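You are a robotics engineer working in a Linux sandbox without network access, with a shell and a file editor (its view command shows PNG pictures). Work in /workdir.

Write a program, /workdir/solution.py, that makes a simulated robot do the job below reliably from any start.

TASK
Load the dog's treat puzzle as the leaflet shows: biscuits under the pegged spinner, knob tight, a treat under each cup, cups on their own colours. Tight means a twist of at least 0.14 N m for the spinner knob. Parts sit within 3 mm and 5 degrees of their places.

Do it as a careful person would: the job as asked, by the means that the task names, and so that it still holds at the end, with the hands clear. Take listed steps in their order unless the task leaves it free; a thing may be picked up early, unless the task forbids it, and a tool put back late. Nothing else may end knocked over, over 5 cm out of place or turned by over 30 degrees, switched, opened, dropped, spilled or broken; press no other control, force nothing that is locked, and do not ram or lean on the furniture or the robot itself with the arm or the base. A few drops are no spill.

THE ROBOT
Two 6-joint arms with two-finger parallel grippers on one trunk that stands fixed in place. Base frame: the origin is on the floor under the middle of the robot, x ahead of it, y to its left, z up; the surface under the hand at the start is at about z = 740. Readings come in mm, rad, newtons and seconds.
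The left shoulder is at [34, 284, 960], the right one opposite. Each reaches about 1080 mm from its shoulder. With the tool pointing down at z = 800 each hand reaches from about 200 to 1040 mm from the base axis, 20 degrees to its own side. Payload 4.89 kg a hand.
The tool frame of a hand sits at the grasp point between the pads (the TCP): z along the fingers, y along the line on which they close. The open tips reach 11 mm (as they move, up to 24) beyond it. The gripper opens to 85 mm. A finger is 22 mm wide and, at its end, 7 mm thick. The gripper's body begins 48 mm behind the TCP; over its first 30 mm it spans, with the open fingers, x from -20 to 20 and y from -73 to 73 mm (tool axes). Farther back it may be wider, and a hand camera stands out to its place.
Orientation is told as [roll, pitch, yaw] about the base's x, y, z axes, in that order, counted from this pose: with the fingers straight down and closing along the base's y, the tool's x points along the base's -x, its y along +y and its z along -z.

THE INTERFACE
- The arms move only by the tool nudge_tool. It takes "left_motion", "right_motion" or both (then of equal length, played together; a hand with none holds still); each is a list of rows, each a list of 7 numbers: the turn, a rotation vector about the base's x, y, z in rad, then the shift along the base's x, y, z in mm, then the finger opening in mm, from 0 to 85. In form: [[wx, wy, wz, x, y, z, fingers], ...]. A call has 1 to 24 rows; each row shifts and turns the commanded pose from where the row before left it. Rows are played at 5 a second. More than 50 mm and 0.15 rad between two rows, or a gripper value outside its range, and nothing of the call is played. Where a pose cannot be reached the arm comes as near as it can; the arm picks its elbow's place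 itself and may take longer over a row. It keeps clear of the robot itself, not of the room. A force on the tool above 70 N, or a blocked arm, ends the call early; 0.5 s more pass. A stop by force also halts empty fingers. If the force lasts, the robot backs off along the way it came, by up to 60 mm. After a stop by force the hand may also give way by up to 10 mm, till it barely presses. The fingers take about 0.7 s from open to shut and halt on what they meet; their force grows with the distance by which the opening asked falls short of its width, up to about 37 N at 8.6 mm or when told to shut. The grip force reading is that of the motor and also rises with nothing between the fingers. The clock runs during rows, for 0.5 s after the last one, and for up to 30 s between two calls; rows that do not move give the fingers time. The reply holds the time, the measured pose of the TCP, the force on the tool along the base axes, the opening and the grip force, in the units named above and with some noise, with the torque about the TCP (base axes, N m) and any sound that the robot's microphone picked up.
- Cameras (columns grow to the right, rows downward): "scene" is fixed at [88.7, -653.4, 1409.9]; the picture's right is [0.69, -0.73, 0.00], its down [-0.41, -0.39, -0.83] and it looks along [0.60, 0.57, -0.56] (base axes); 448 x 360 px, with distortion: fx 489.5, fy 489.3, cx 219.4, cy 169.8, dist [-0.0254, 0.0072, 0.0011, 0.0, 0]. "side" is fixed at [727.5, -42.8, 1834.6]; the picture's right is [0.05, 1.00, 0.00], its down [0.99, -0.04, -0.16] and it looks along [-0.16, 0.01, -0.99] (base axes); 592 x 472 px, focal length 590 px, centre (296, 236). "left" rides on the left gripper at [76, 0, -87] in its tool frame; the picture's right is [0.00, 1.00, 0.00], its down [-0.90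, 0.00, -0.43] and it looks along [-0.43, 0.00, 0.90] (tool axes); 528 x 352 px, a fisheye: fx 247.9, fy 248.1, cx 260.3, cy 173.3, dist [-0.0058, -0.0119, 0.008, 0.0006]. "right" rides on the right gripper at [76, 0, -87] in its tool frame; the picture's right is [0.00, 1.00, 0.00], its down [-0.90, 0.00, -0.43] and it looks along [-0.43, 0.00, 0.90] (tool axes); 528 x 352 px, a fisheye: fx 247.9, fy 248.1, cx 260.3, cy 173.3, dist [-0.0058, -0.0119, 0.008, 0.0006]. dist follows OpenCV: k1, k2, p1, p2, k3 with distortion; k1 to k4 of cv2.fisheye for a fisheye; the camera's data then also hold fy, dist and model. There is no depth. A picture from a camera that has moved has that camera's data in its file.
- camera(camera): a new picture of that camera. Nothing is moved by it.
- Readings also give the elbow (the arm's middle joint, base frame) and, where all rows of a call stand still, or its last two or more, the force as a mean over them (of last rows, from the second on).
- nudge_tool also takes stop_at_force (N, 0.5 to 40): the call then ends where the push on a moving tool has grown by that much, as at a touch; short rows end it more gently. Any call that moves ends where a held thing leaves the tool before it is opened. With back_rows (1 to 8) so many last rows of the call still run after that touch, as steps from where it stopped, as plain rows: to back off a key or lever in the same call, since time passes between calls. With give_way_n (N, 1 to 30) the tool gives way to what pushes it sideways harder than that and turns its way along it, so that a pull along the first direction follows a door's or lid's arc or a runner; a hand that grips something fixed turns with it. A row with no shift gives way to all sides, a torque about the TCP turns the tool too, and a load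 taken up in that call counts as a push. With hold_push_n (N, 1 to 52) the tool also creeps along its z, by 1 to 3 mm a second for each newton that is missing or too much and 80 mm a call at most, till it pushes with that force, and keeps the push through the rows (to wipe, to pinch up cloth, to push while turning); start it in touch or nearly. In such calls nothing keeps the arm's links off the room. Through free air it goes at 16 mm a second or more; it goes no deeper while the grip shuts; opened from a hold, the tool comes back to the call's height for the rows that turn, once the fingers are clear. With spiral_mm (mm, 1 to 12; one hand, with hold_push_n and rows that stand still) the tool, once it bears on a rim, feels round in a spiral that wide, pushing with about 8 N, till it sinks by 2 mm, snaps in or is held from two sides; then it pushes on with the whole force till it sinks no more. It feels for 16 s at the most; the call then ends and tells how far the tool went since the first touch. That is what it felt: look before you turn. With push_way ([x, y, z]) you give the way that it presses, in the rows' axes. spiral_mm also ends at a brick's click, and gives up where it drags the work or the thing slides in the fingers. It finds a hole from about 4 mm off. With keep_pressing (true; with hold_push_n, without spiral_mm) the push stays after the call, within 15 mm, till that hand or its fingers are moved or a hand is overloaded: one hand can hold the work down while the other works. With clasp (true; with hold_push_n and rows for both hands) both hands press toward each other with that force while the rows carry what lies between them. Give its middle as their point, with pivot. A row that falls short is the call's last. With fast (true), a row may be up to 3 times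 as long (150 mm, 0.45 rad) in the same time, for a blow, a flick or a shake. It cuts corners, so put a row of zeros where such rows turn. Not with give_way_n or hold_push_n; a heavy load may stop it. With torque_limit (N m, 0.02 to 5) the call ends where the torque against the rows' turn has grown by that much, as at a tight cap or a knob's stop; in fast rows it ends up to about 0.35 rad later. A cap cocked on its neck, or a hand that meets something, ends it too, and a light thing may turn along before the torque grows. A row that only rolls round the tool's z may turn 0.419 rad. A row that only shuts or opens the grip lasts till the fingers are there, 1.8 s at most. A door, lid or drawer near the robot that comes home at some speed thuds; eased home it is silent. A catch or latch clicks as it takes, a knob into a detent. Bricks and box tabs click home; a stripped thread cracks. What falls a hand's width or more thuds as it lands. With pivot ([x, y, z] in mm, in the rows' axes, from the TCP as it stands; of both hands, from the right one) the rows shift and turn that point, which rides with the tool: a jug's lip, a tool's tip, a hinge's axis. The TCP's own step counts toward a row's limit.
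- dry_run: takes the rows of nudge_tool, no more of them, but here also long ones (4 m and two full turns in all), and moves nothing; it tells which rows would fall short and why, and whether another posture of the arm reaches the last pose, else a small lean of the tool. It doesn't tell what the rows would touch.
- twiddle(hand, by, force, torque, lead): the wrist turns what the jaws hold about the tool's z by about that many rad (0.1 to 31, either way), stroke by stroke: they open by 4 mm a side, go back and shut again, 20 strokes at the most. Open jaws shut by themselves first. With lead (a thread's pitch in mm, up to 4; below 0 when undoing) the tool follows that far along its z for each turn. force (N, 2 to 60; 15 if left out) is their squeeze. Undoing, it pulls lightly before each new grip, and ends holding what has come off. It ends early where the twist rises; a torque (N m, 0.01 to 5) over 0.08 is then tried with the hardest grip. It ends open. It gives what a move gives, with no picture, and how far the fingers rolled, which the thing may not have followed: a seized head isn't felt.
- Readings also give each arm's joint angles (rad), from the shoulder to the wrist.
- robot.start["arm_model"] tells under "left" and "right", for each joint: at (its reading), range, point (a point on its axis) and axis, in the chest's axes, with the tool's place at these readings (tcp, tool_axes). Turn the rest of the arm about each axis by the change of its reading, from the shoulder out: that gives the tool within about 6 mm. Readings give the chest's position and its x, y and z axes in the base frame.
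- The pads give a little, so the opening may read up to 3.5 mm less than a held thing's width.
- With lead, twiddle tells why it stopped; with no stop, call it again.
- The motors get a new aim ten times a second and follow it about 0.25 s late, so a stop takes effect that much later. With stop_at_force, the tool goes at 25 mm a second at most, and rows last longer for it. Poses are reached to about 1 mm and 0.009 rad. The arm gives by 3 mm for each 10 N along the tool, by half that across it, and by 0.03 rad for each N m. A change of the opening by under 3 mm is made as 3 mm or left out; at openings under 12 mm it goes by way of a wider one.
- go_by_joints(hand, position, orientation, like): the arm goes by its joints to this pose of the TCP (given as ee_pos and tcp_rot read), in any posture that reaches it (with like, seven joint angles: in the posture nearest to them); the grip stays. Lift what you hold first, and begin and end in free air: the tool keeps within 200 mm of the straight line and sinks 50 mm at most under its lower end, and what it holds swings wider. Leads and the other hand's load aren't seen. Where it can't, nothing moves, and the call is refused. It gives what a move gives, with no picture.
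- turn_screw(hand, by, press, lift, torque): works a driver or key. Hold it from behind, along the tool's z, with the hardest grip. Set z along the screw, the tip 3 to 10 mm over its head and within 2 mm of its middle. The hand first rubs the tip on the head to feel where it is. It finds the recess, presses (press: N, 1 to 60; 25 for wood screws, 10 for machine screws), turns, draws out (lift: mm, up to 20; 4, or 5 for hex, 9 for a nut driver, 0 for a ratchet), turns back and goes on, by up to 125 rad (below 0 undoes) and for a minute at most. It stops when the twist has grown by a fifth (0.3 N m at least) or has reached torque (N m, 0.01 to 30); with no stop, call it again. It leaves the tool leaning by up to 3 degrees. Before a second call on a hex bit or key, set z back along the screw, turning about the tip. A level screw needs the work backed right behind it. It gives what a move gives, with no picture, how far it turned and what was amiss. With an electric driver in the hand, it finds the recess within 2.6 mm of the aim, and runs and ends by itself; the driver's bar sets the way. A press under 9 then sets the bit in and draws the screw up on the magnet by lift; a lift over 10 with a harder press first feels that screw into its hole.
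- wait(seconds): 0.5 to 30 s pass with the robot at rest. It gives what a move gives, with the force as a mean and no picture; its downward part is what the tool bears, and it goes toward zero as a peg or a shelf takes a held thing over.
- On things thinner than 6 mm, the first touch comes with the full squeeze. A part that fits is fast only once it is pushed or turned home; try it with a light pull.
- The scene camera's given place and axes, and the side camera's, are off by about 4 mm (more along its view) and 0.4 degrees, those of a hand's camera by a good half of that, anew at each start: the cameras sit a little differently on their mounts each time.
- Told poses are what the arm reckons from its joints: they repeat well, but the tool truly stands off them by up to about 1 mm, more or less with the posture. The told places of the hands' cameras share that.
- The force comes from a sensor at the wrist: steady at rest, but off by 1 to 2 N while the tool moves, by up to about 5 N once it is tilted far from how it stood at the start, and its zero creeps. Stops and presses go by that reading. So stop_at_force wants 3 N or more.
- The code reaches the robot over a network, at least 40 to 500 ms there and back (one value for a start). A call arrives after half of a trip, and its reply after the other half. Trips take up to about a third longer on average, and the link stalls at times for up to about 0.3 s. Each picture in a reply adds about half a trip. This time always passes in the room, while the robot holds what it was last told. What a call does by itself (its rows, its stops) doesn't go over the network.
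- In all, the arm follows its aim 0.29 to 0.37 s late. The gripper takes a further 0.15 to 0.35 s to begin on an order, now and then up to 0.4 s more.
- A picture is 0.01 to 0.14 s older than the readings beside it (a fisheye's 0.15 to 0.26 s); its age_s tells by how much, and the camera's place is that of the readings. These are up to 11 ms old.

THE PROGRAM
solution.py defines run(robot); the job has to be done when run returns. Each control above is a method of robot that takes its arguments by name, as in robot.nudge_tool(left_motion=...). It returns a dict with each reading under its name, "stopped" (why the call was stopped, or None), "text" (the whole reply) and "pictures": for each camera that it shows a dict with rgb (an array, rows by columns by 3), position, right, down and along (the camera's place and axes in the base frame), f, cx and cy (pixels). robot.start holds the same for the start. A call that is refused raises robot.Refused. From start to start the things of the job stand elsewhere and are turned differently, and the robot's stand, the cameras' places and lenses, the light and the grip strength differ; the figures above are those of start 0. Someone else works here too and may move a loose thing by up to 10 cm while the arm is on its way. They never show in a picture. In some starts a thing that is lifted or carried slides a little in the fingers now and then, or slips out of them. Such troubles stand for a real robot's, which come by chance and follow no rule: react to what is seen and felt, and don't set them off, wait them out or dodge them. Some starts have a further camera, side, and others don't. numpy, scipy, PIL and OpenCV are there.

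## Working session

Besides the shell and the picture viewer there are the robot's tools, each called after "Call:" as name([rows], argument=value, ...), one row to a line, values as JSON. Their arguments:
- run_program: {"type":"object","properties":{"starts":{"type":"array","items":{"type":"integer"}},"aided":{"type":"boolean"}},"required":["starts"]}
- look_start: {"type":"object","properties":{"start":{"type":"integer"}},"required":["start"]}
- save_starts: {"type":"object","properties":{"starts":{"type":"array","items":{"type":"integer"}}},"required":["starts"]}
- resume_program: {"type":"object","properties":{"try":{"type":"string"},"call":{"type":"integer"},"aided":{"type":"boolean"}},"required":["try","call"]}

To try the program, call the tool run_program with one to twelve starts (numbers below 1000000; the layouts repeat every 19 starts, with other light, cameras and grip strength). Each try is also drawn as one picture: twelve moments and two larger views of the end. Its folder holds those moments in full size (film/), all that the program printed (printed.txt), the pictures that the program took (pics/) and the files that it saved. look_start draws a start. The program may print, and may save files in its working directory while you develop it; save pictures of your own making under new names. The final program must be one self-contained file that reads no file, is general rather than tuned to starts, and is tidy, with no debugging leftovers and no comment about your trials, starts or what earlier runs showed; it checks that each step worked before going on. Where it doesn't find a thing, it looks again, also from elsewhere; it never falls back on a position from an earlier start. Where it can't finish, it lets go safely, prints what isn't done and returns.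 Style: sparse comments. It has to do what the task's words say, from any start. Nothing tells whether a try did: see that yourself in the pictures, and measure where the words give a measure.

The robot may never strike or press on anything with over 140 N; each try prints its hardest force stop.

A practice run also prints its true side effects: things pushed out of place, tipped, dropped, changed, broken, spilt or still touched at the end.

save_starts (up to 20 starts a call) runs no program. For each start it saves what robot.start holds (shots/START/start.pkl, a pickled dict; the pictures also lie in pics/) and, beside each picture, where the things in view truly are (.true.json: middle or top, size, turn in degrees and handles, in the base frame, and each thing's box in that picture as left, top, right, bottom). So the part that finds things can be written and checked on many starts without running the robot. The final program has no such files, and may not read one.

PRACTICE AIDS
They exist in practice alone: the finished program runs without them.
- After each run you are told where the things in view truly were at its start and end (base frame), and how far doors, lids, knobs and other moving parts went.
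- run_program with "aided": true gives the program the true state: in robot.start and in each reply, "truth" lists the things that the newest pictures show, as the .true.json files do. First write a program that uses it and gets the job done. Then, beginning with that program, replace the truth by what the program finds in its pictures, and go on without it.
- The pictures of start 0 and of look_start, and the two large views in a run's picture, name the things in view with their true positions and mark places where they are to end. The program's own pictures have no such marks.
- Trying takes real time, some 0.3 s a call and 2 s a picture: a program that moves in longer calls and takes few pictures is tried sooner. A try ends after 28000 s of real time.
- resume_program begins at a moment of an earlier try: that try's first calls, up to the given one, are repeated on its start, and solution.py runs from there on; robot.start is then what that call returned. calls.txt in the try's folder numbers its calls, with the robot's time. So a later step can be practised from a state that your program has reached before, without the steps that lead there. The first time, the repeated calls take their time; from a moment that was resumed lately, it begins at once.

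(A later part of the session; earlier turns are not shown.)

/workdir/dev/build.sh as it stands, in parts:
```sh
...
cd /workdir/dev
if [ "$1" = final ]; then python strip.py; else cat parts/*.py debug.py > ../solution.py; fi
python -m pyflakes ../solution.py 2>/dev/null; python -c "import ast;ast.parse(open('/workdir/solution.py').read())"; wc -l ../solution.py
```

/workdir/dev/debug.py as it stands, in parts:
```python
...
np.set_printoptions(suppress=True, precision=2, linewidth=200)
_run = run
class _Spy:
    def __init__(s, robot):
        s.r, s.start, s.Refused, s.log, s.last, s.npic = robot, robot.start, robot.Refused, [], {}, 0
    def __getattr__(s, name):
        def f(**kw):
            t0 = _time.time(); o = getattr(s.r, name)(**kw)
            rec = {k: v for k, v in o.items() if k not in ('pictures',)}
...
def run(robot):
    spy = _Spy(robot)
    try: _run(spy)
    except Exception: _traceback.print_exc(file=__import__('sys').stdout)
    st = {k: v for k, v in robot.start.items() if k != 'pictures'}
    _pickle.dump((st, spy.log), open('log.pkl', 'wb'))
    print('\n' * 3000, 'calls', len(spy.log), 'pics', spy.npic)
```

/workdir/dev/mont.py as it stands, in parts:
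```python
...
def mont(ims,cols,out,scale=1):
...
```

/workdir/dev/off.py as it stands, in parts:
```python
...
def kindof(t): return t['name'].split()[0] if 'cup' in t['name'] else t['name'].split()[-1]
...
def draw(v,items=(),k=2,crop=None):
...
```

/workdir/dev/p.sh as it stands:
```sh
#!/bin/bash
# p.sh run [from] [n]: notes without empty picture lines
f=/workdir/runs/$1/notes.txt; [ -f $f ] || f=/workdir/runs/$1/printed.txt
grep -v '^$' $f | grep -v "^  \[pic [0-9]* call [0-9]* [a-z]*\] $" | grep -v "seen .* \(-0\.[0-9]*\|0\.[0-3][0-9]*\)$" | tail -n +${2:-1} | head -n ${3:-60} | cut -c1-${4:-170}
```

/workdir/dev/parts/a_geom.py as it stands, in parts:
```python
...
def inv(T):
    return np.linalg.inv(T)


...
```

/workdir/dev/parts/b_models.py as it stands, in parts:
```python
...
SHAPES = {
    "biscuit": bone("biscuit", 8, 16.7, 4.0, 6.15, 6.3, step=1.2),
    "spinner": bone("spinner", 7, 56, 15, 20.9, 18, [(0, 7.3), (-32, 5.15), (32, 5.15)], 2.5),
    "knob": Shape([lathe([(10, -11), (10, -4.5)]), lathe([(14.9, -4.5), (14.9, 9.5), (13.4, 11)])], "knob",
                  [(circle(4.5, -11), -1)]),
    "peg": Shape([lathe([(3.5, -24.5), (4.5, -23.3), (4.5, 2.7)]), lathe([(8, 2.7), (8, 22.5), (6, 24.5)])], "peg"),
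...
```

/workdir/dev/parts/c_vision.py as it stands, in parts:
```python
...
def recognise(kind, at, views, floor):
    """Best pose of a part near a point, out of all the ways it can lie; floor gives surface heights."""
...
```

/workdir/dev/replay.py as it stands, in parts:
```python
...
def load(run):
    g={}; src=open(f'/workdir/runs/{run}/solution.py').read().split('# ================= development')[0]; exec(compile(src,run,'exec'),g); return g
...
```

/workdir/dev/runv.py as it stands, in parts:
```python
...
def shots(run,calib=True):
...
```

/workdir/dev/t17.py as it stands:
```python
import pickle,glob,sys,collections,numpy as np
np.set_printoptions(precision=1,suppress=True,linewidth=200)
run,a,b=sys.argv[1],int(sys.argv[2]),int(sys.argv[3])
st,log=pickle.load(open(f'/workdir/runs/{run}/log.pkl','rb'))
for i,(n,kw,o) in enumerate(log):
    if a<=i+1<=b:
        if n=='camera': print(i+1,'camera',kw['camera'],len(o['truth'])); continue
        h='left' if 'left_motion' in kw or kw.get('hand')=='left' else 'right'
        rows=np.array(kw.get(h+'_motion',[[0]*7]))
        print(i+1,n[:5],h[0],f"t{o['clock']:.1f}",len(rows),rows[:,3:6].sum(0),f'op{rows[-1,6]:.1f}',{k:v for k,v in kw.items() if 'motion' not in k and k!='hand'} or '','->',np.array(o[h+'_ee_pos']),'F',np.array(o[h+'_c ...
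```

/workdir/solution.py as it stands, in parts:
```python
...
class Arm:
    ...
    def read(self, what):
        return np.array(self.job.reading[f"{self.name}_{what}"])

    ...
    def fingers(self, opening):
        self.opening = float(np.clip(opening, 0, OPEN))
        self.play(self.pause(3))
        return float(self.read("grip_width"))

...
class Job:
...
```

```bash
cd /workdir/dev; python t17.py 012_start24 44 76; cat mont.py; cat > t26.py <<'E'
from runv import *
sc,out,cams=shots('012_start24')
for i,s in enumerate(out): print(i+1,s.i,s.hand,end='; ')
S=[s for s in out if 58<=s.i<=76]
tr=[t for t in S[1].truth if kindof(t)=='biscuit']; print(tr)
at=np.array([621,185,752.])
T,q=recognise('biscuit',at,[s.v for s in S[:3]],sc.floor); print(T,q)
print(inv(sc.mat)@np.r_[at,1])
ims=[draw(s.v,[(SHAPES['biscuit'],T)],k=4,crop=160) for s in S]
cv2.imwrite('/workdir/v/a.png',np.hstack(ims))
E
python t26.py
```

```text
44 nudge l t77.1 2 [ 2.2  1.  -8.2] op58.7  -> [614.1 196.3 818. ] F [-0.1 -0.6  0.2] w 58.9 g 0.0  14
45 nudge l t81.3 17 [  8.8   9.4 -39.5] op58.7 {'stop_at_force': 5} -> [623.  206.4 779.4] F [-0.1 -0.6  0.1] w 58.9 g 0.1  14
46 nudge l t82.4 2 [-0.1 -0.7 -0.9] op58.7  -> [622.8 206.5 778.4] F [-0.2 -0.8  0.4] w 58.9 g 0.1  14
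47 nudge l t83.5 2 [ 0.1 -0.8  0.1] op58.7  -> [622.5 205.1 778.5] F [ 0.1 -0.8  0.3] w 58.9 g 0.0  14
48 nudge l t85.3 3 [0. 0. 0.] op38.7  -> [622.4 205.1 778.6] F [ 0.  -0.8  0.3] w 44.9 g 20.0  14
49 nudge l t87.3 6 [-3.2 -3.1 14.3] op38.7 {'stop_at_force': 10} -> [619.3 202.5 792.8] F [ 0.  -0.7 -0.3] w 44.9 g 20.5  14
50 nudge l t88.7 13 [171.4 -59.5  20.2] op38.7  -> [652.6 190.7 844.9] F [-0.3 -0.4  0. ] w 37.1 g 0.1 stopped in row 4 (left hand): the held thing left the tool; the commanded pose is now the  14
51 nudge l t90.5 3 [0. 0. 0.] op45.1  -> [652.8 190.7 844.7] F [-0.2 -0.7 -0.2] w 45.2 g 0.1  14
52 nudge l t92.0 4 [-7.6 -5.1 33.8] op45.1  -> [645.3 185.5 878.4] F [-0.2 -0.5 -0.1] w 45.2 g 0.0  14
53 nudge l t94.9 10 [234.3  17.5  -7.7] op85.0  -> [878.9 202.7 870.2] F [-0.4  0.  -0.3] w 85.0 g 0.1  14
54 camera left 14
55 nudge l t96.8 5 [ -27.7 -148.     0.5] op85.0  -> [851.8  54.7 870.4] F [ 0.   0.2 -0.7] w 85.0 g 0.0  14
56 camera left 14
57 nudge l t99.2 5 [-128.2   50.2   43.3] op85.0  -> [723.3 105.4 914.1] F [-0.3  0.5 -0.3] w 85.0 g 0.0  14
58 camera left 14
59 nudge l t101.2 5 [ 23.5 148.7  -0.4] op85.0  -> [747.4 253.7 913.9] F [-0.3  0.1 -0.7] w 85.0 g 0.1  14
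60 camera left 14
61 nudge l t103.4 3 [-39.9  -6.3 -69.5] op85.0  -> [707.6 247.6 844. ] F [-0.2 -0.6  0.2] w 85.0 g 0.0  14
62 camera left 14
63 nudge l t105.2 5 [ -26.1 -149.     0.4] op85.0  -> [681.2  98.8 845. ] F [-0.3 -0.3 -0.2] w 85.0 g 0.0  14
64 camera left 14
65 nudge l t108.4 8 [-72.6  80.  -19.4] op58.7  -> [608.9 179.2 825.9] F [-0.4 -0.8  0.4] w 59.3 g 0.0  14
66 camera left 14
67 nudge l t109.7 2 [-0.1  0.1 -8.2] op58.7  -> [608.9 179.1 817.3] F [-0.4 -0.6  0.1] w 59.3 g 0.1  14
68 nudge l t113.8 17 [  3.8   6.  -41. ] op58.7 {'stop_at_force': 5} -> [611.9 185.5 776.8] F [-0.4 -0.7  0.2] w 59.3 g 0.1  14
69 nudge l t115.0 2 [ 0.8 -0.4 -0.5] op58.7  -> [612.9 185.1 775.7] F [ 0.  -0.8  0.2] w 59.3 g 0.2  14
70 nudge l t116.1 2 [-0.2 -0.   0.6] op58.7  -> [612.9 185.1 775.8] F [ 0.4 -0.8  0. ] w 59.3 g 0.0  14
71 nudge l t117.9 3 [0. 0. 0.] op38.7  -> [612.3 184.5 780.7] F [-5.1 -1.3  8.7] w 39.8 g 3.3  14
72 nudge l t120.1 3 [0. 0. 0.] op47.8  -> [612.1 184.6 780.1] F [-0.3 -0.2 -0.2] w 48.4 g 0.1  14
73 nudge l t121.6 4 [-3.2 -4.7 34.5] op47.8  -> [608.8 180.5 811.1] F [-0.1 -0.1  0. ] w 48.4 g 0.0  14
74 nudge l t122.8 2 [ 0.1 -0.6  3.5] op47.8  -> [609.5 179.5 814.4] F [ 0.2 -0.4 -0.1] w 48.4 g 0.0  14
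75 nudge l t125.4 9 [269.6  24.   56.5] op85.0  -> [879.2 203.5 871. ] F [-0.1 -0.1 -0.1] w 85.0 g 0.1  14
76 camera left 14
import sys,cv2,numpy as np
def mont(ims,cols,out,scale=1):
    ims=[cv2.imread(i) if isinstance(i,str) else i for i in ims]
    ims=[cv2.resize(i,None,fx=scale,fy=scale,interpolation=cv2.INTER_CUBIC if scale>1 else cv2.INTER_AREA) for i in ims]
    h=max(i.shape[0] for i in ims);w=max(i.shape[1] for i in ims)
    rows=(len(ims)+cols-1)//cols
    M=np.zeros((rows*h,cols*w,3),np.uint8)
    for k,i in enumerate(ims):
        M[k//cols*h:k//cols*h+i.shape[0],k%cols*w:k%cols*w+i.shape[1]]=i
    cv2.imwrite(out,M)
if __name__=='__main__':
    mont(sys.argv[4:],int(sys.argv[2]),sys.argv[1],float(sys.argv[3]))
1 3 left; 2 5 left; 3 7 left; 4 10 right; 5 12 right; 6 14 right; 7 19 right; 8 21 right; 9 23 right; 10 25 right; 11 31 left; 12 33 left; 13 35 left; 14 37 left; 15 39 left; 16 41 left; 17 43 left; 18 54 left; 19 56 left; 20 58 left; 21 60 left; 22 62 left; 23 64 left; 24 66 left; 25 76 left; 26 78 left; 27 80 left; 28 82 left; 29 84 left; 30 93 left; 31 95 left; 32 103 left; 33 105 left; 34 107 left; 35 109 left; 36 111 left; 37 119 left; 38 121 left; 39 129 left; 40 131 left; [{'name': 'bone biscuit', 'centre': [621.0, 185.0, 752.0], 'size': [46.0, 20.0, 16.0], 'yaw': -125.0, 'tilt': 15, 'foot_top_z': [739.0, 765.0]}, {'name': 'bone biscuit', 'centre': [704.0, 403.0, 756.0], 'size': [46.0, 20.0, 16.0], 'yaw': 11.0, 'tilt': 0, 'foot_top_z': [748.0, 764.0]}]
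[[  0.56  -0.78  -0.27 620.19]
 [  0.81   0.58  -0.01 185.8 ]
 [  0.17  -0.22   0.96 752.36]
 [  0.     0.     0.     1.  ]] 0.803698549599071
[-136.49 -158.77    4.11    1.  ]
```

View /workdir/v/a.png

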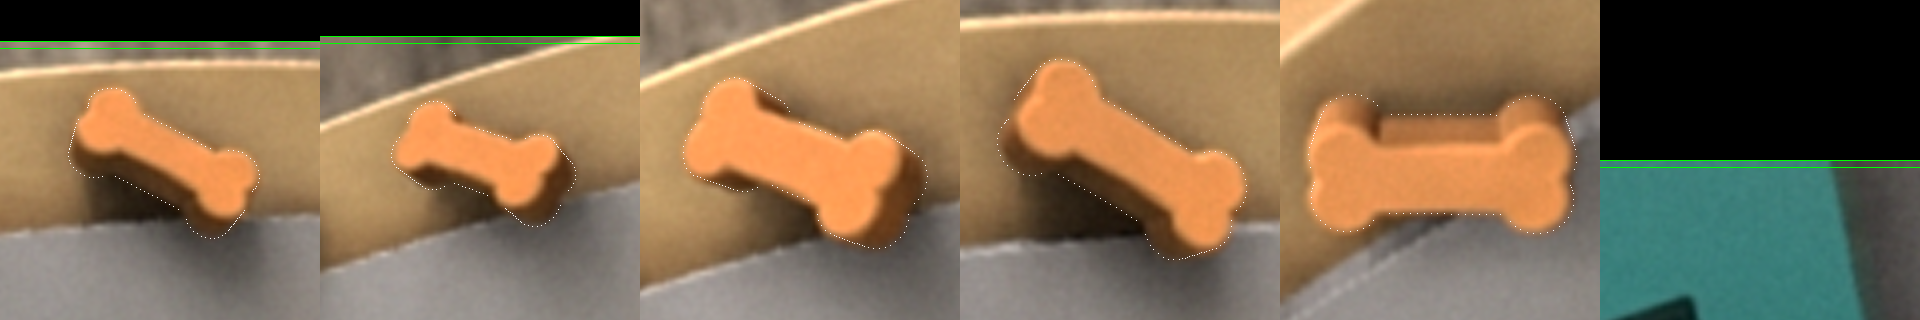

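```bash
cd /workdir/dev; python - <<'E'
s=open('debug.py').read()
s=s.replace("_run = run\n","_run = run\n_out = open('notes.txt', 'w')\n_print = print\ndef print(*a, **k):\n    if a and isinstance(a[0], str) and a[0].split(' ')[0] in ('Stopped:', 'The', 'Could'): _print(*a)\n    _print(*a, file=_out, flush=True)\n")
s=s.replace("_traceback.print_exc(file=__import__('sys').stdout)","print('Stopped: CRASH', _traceback.format_exc())")
s=s.replace("    print('\\n' * 3000, 'calls', len(spy.log), 'pics', spy.npic)","    _print('calls', len(spy.log), 'pics', spy.npic)")
open('debug.py','w').write(s)
E
cat > exp2.py <<'E'

def run(robot):
    job = Job(robot); arm = job.arms[0]
    print('T', arm.T)
    robot.camera(camera='left')
    for w in (54, 50, 47, 44, 41):
        arm.fingers(w); print(w, arm.read('grip_width'), arm.read('grasp_force'), arm.read('contact_force'), arm.T[:3,3])
        robot.camera(camera='left')
E
cat parts/*.py exp2.py debug.py > ../solution.py; tail -32 debug.py | head -12; sed -n 68,72p ../runs/012_start24/calls.txt | cut -c1-150
```

```text
_print = print
def print(*a, **k):
    if a and isinstance(a[0], str) and a[0].split(' ')[0] in ('Stopped:', 'The', 'Could'): _print(*a)
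    _print(*a, file=_out, flush=True)
class _Spy:
    def __init__(s, robot):
        s.r, s.start, s.Refused, s.log, s.last, s.npic = robot, robot.start, robot.Refused, [], {}, 0
    def __getattr__(s, name):
        def f(**kw):
            t0 = _time.time(); o = getattr(s.r, name)(**kw)
            rec = {k: v for k, v in o.items() if k not in ('pictures',)}
            rec['pictures'] = {c: dict(p, rgb=cv2.imencode('.png', p['rgb'])[1]) for c, p in o.get('pictures', {}).items()}
68 113.8 s nudge_tool
69 115.0 s nudge_tool
70 116.1 s nudge_tool
71 117.9 s nudge_tool
72 120.1 s nudge_tool
```

Call:
resume_program(try="012_start24", call=70, aided=true)

```text
start 24: the program ran to its end; ended at 125 s after 11 calls; force stops 0; side effects: puzzle biscuit0 is still touched; picture: runs/017_start24/film.png
truly, at the start (base frame, mm): treat puzzle base middle [790.0, 47.0, 775.0], turned -90.0 degrees; bone biscuit middle [633.0, 206.0, 755.0], turned -136.0 degrees; bone biscuit middle [704.0, 403.0, 756.0], turned 11.0 degrees; bone spinner middle [738.0, 283.0, 755.0], turned -102.0 degrees; lock peg middle [917.0, -99.0, 772.0], turned 0.0 degrees; round treat middle [915.0, -58.0, 756.0], turned -34.0 degrees; red paw cup middle [797.0, -310.0, 766.0], turned 60.0 degrees; round treat middle [621.0, 118.0, 750.0], turned -89.0 degrees; orange paw cup middle [778.0, -157.0, 766.0], turned 96.0 degrees; round treat middle [875.0, -296.0, 756.0], turned 49.0 degrees; blue paw cup middle [652.0, -273.0, 766.0], turned 32.0 degrees; spinner knob middle [916.0, 19.0, 759.0], turned 155.0 degrees; grey feeding mat middle [780.0, 47.0, 754.0], turned -90.0 degrees
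truly, at the end (base frame, mm): treat puzzle base middle [790.0, 47.0, 775.0], turned -90.0 degrees; bone biscuit middle [620.0, 185.0, 752.0], turned -124.0 degrees; bone biscuit middle [704.0, 403.0, 756.0], turned 11.0 degrees; bone spinner middle [738.0, 283.0, 755.0], turned -102.0 degrees; lock peg middle [917.0, -99.0, 772.0], turned 0.0 degrees; round treat middle [915.0, -58.0, 756.0], turned -34.0 degrees; red paw cup middle [797.0, -310.0, 766.0], turned 60.0 degrees; round treat middle [621.0, 118.0, 750.0], turned -89.0 degrees; orange paw cup middle [778.0, -157.0, 766.0], turned 96.0 degrees; round treat middle [875.0, -296.0, 756.0], turned 49.0 degrees; blue paw cup middle [652.0, -273.0, 766.0], turned 32.0 degrees; spinner knob middle [916.0, 19.0, 759.0], turned 155.0 degrees; grey feeding mat middle [780.0, 47.0, 754.0], turned -90.0 degrees; treat puzzle leaflet middle [1050.0, 60.0, 873.0], turned -90.0 degrees
calls 11 pics 6
```

```bash
cd /workdir/runs/017_start24; cat notes.txt | cut -c1-150; ls pics | head -20; cd /workdir/dev; python - <<'E'
import cv2,glob,numpy as np
from mont import mont
fs=sorted(glob.glob('/workdir/runs/017_start24/pics/*left.png'))[-6:]
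mont([cv2.imread(f)[120:300,150:370] for f in fs],3,'/workdir/v/a.png',2.5)
E
```

```text
T [[ -0.78   0.55   0.28 612.9 ]
 [  0.58   0.82   0.   185.2 ]
 [ -0.23   0.17  -0.96 776.  ]
 [  0.     0.     0.     1.  ]]
  [pic 1 call 1 left] base [790, 47, 775] y-90 t0; biscuit [621, 185, 752] y-125 t15; biscuit [704, 403, 756] y11 t0; spinner [738, 283, 755] y-102 t0
54 54.2 0.0 [ 0.  -0.5  0.1] [613.1 185.4 777. ]
  [pic 2 call 3 left] 
50 50.3 0.2 [ 0.5 -0.7  0.3] [613.1 185.4 777. ]
  [pic 3 call 5 left] 
47 47.2 0.1 [ 0.  -0.5 -0.2] [613.  185.4 777. ]
  [pic 4 call 7 left] 
44 45.6 2.9 [-0.3 -0.8  0.1] [613.  185.4 777. ]
  [pic 5 call 9 left] biscuit [620, 185, 752] y-124 t15
41 45.2 14.9 [ 0.  -0.9  0.4] [613.  185.4 777.1]
  [pic 6 call 11 left] 
089_left.json
089_left.png
091_left.json
091_left.png
093_left.json
093_left.png
096_left.json
096_left.png
098_left.json
098_left.png
100_left.json
100_left.png
```

View /workdir/v/a.png

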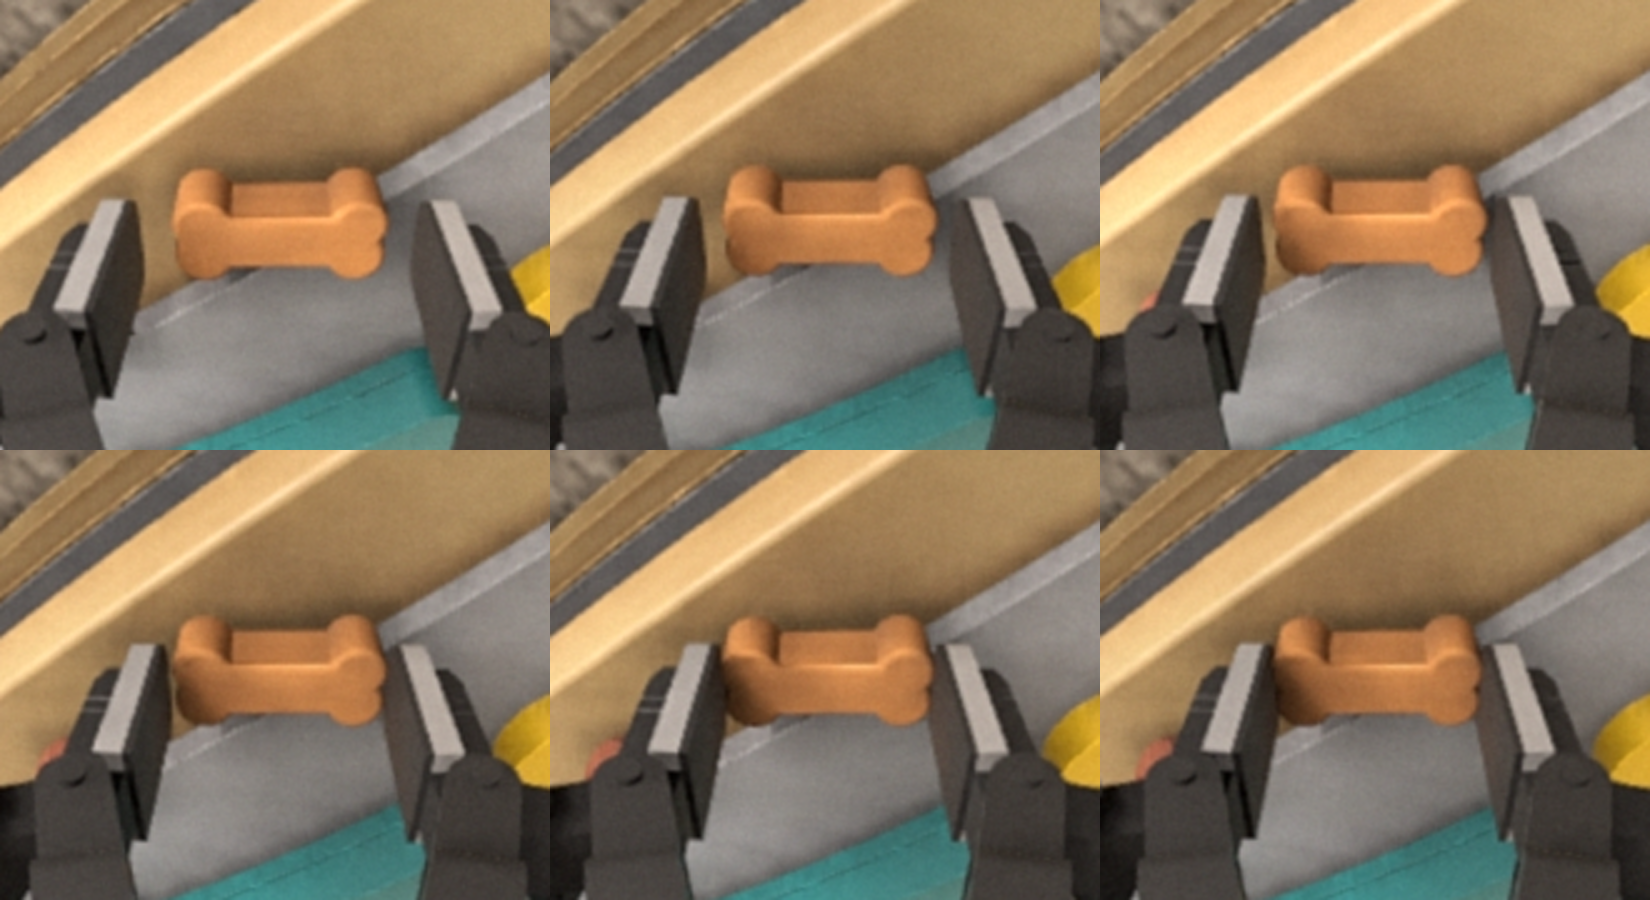

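```bash
cd /workdir; for r in 012_start19 012_start21 012_start28 011_start4; do dev/p.sh $r 1 400 200 | grep -E "twiddle|^off|seated (knob|peg|spin)|ease (knob|peg|spin)"| tr '\n' ';' | sed 's/  */ /g' | cut -c1-1900; echo; done; cd dev; python - <<'E'
import pickle
st,log=pickle.load(open('/workdir/runs/012_start19/log.pkl','rb'))
for i,(n,kw,o) in enumerate(log):
    if n=='twiddle': print(i+1,o['clock'],o['stopped'],'|',o['text'][:300].replace('\n',' / '))
print([k for k in o if k not in ('truth',)])
E
```

```text
off biscuit [0.54 1.29] -0.23;off biscuit [-0.56 -0.29] 0.27;ease spinner [-0.18 0.04 0.55] [0.3 0.7 2. ];seated spinner 0.83 [-0.46 0.45 0.97] [0.18 0.05 0.03];off spinner [-0.46 0.41] -0.05;ease knob [-0.57 0.46 0.22] [ 0.4 0.6 -0.1];twiddle [689.2 0.3 825.7] 18.15 7 44.5;twiddle [689.1 0.1 823.1] 15.71 6 44.5; call twiddle the twist at the wrist rose to the torque asked for;twiddle [689.6 -0.1 823. ] 3.75 4 43.7;seated knob 0.62 [-0.24 -0.36 0.7 ] [ -0.5 0.04 -17.5 ];off knob [-0.33 -0.3 ] -24.02;seated spinner 0.88 [-0.45 0.35 1.14] [-0.1 0.04 0.07];ease peg [-0.1 -0.22 -0.46] [ 0.3 -0.3 0.3];ease peg [ 0.03 -0.22 0.74] [ 0.3 -0.3 0. ];ease peg [-0.07 0.18 -0.06] [-1.1 -0.7 5.2];seated peg 0.67 [0.64 0.25 1.1 ] [-0.43 -0.1 -1.24];off peg [0.65 0.55] 0.13;off treat [ 0.74 -0.61] -5.76;off treat [-0.82 -0.39] 4.56;off treat [-0.15 -0.13] 3.92;off blue [0.69 0.26] -0.49;off orange [0.41 0.61] -4.83;off red [ 0.45 -0.59] -11.11;

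off biscuit [0.49 0.07] 5.11;off biscuit [-0.03 -0.05] 3.85;off biscuit [-0.58 0.49] 0.73;off biscuit [-0.95 -1.81] 0.31;off biscuit [-0.53 -0.55] 0.53;ease spinner [0.49 0.24 0.88] [ -0.5 -10.4 6.1];seated spinner 0.89 [ 0.53 -0.39 0.69] [ 0.22 -0. -0.57];off spinner [ 0.51 -0.4 ] -0.55;ease knob [-0.51 -0.04 -0.31] [-0.7 -0.2 0.6];twiddle [697.8 57.7 823.3] 19.2 7 44.3;twiddle [698. 57.9 821.2] 15.71 6 44.3; call twiddle the twist at the wrist rose to the torque asked for;twiddle [698.3 57.4 821.6] 2.32 3 43.6;seated knob 0.69 [ 0.14 0.03 -0.1 ] [ 0.56 -0.31 3.88];off knob [0.13 0.02] 1.34;seated spinner 0.87 [ 0.5 -0.32 0.55] [-0.02 0.01 -0.52];ease peg [ 0.15 -0.12 -0.66] [-0.9 0.7 0.2];ease peg [-0.6 -0.12 -0.16] [-1.1 -0.2 -0.8];ease peg [ 0.5 -0.02 0.14] [-2.6 0.5 4.9];seated peg 0.67 [-0.15 -0.21 0.38] [ 1.7 -0.2 -10.26];off peg [-0.14 -0.54] -41.98;off treat [0.5 0.82] 11.22;off treat [-0.33 0.22] 2.36;off treat [0.07 0.08] -4.48;off blue [-0.73 0.69] 0.38;off orange [ 0.49 -1.04] 3.64;off red [-0.31 -1.18] -0.3;

off biscuit [0.25 2.63] 0.3;off biscuit [-0.6 -0.48] -0.23;off biscuit [-1.58 0.53] 4.78;off biscuit [-0.14 0.12] 1.79;seated spinner 0.0 [0. 0. 0.] [ 0. 0. -90.];ease spinner [0.22 0.04 0.37] [-0.6 1.2 4.2];seated spinner 0.81 [-0.63 0.29 0.8 ] [ 0.48 -0.05 0.14];off spinner [-0.59 0.43] 0.17;ease knob [-0.09 0.07 -0.12] [-1.4 0.5 4.6];twiddle [795.7 69.1 825.8] 19.72 7 44.3;twiddle [796.2 68. 823.9] 15.71 6 44.3; call twiddle the twist at the wrist rose to the torque asked for;twiddle [796.1 68. 824. ] 2.32 3 44.3;seated knob 0.64 [-0.03 -0.09 0.89] [-0.56 0.53 -6.93];off knob [-0. -0.07] -5.74;seated spinner 0.82 [-0.58 0.29 1.1 ] [0.77 0.02 0.22];ease peg [ 0.32 -0.12 -0.6 ] [-0.5 0.5 0.4];ease peg [ 0.46 -0.11 -0.5 ] [-0.5 0.4 0.4];ease peg [ 0.36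 -0.11 0.4 ] [-1.1 0.8 4. ];seated peg 0.68 [0.15 0.45 0.9 ] [-0.92 -0.23 -1.86];off peg [0.05 0.8 ] -12.28;off treat [0.66 0.34] 18.4;off treat [-0.33 -0.25] -8.32;off treat [-0.43 0.63] 3.15;off blue [ 0.68 -0.12] -22.83;off orange [-0.05 0.55] -0.78;off red [ 0.13 -0.02] -6.64;

off biscuit [-0.8 2.29] -1.67;off biscuit [0.03 0.05] 0.05;off biscuit [0.29 2.21] -1.46;off biscuit [-0.63 0.02] -0.01;ease spinner [ 0.22 -0.12 0.45] [-1. -0.4 4.4];seated spinner 0.91 [-0.25 0.26 0.51] [ 0.01 -0.06 0.09];off spinner [-0.23 0.34] 0.11;ease knob [-0.4 -0.02 -0.48] [-0.2 0.5 3.7];twiddle [788.6 49.1 825.5] 17.28 7 44.4;twiddle [789.4 49.1 823.1] 15.71 6 44.4; call twiddle the twist at the wrist rose to the torque asked for;twiddle [789. 49. 822.7] 4.56 4 44.0;seated knob 0.68 [-0.06 0.09 -0.07] [-0.5 -0.15 -2.12];off knob [-0.07 0.11] -0.87;seated spinner 0.91 [-0.3 0.3 0.82] [ 0.02 -0.03 0.07];ease peg [-0.41 0.35 -0.21] [-0.2 -0.2 -0.3];ease peg [ 0.54 -0.35 -0.11] [0.2 0.2 0.1];ease peg [-0.36 0.15 -0.01] [-0.7 -0.2 4. ];seated peg 0.71 [ 0.25 -0.51 1.1 ] [ 0.13 -0.17 19.35];off peg [ 0.3 -0.33] 24.79;off treat [ 0.11 -1.53] 9.18;off treat [ 2.01 -1.6 ] 5.45;off treat [0.05 0.45] -0.77;off blue [0.26 0.58] 14.21;off orange [0.55 0.22] 0.73;off red [0.29 0.54] -2.95;

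125 290.6 None | clock: 290.6 / left_ee_pos: [689.2, 0.3, 825.7] / left_tcp_rot: [0.002, 0.0, -2.965] / left_contact_force: [0.6, 0.3, -0.6] / left_mean force: [0.53, 0.51, -0.55] / left_wrist_torque: [-0.04, 0.07, 0.01] / left_grip_width: 44.5 / left_grasp_force: 0.1 / left_joint angles: [0.41, 0.791, 0.0, 1.292, 2.082, 1.569, -2.
126 355.6 None | clock: 355.6 / left_ee_pos: [689.1, 0.1, 823.1] / left_tcp_rot: [-0.007, 0.002, -2.962] / left_contact_force: [0.5, 0.4, -0.2] / left_mean force: [0.31, 0.55, -0.32] / left_wrist_torque: [-0.06, 0.07, 0.02] / left_grip_width: 44.5 / left_grasp_force: 0.1 / left_joint angles: [0.412, 0.796, 0.0, 1.288, 2.08, 1.578, 
127 392.1 the twist at the wrist rose to the torque asked for | clock: 392.1 / left_ee_pos: [689.6, -0.1, 823.0] / left_tcp_rot: [0.021, 0.005, -0.663] / left_contact_force: [0.4, 0.1, 0.0] / left_mean force: [0.41, 0.26, -0.04] / left_wrist_torque: [-0.01, 0.05, 0.01] / left_grip_width: 43.7 / left_grasp_force: 0.1 / left_joint angles: [0.417, 0.798, 0.0, 1.285, 2.082, 1.592, 
['stopped', 'text', 'clock', 'left_ee_pos', 'left_tcp_rot', 'left_contact_force', 'left_wrist_torque', 'left_grip_width', 'left_grasp_force', 'left_joint angles', 'left_elbow', 'right_ee_pos', 'right_tcp_rot', 'right_contact_force', 'right_wrist_torque', 'right_grip_width', 'right_grasp_force', 'right_joint angles', 'right_elbow', "right joints allow a turn about the tool's z of", 'chest position', 'chest axes', 'pictures', 'real']
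```

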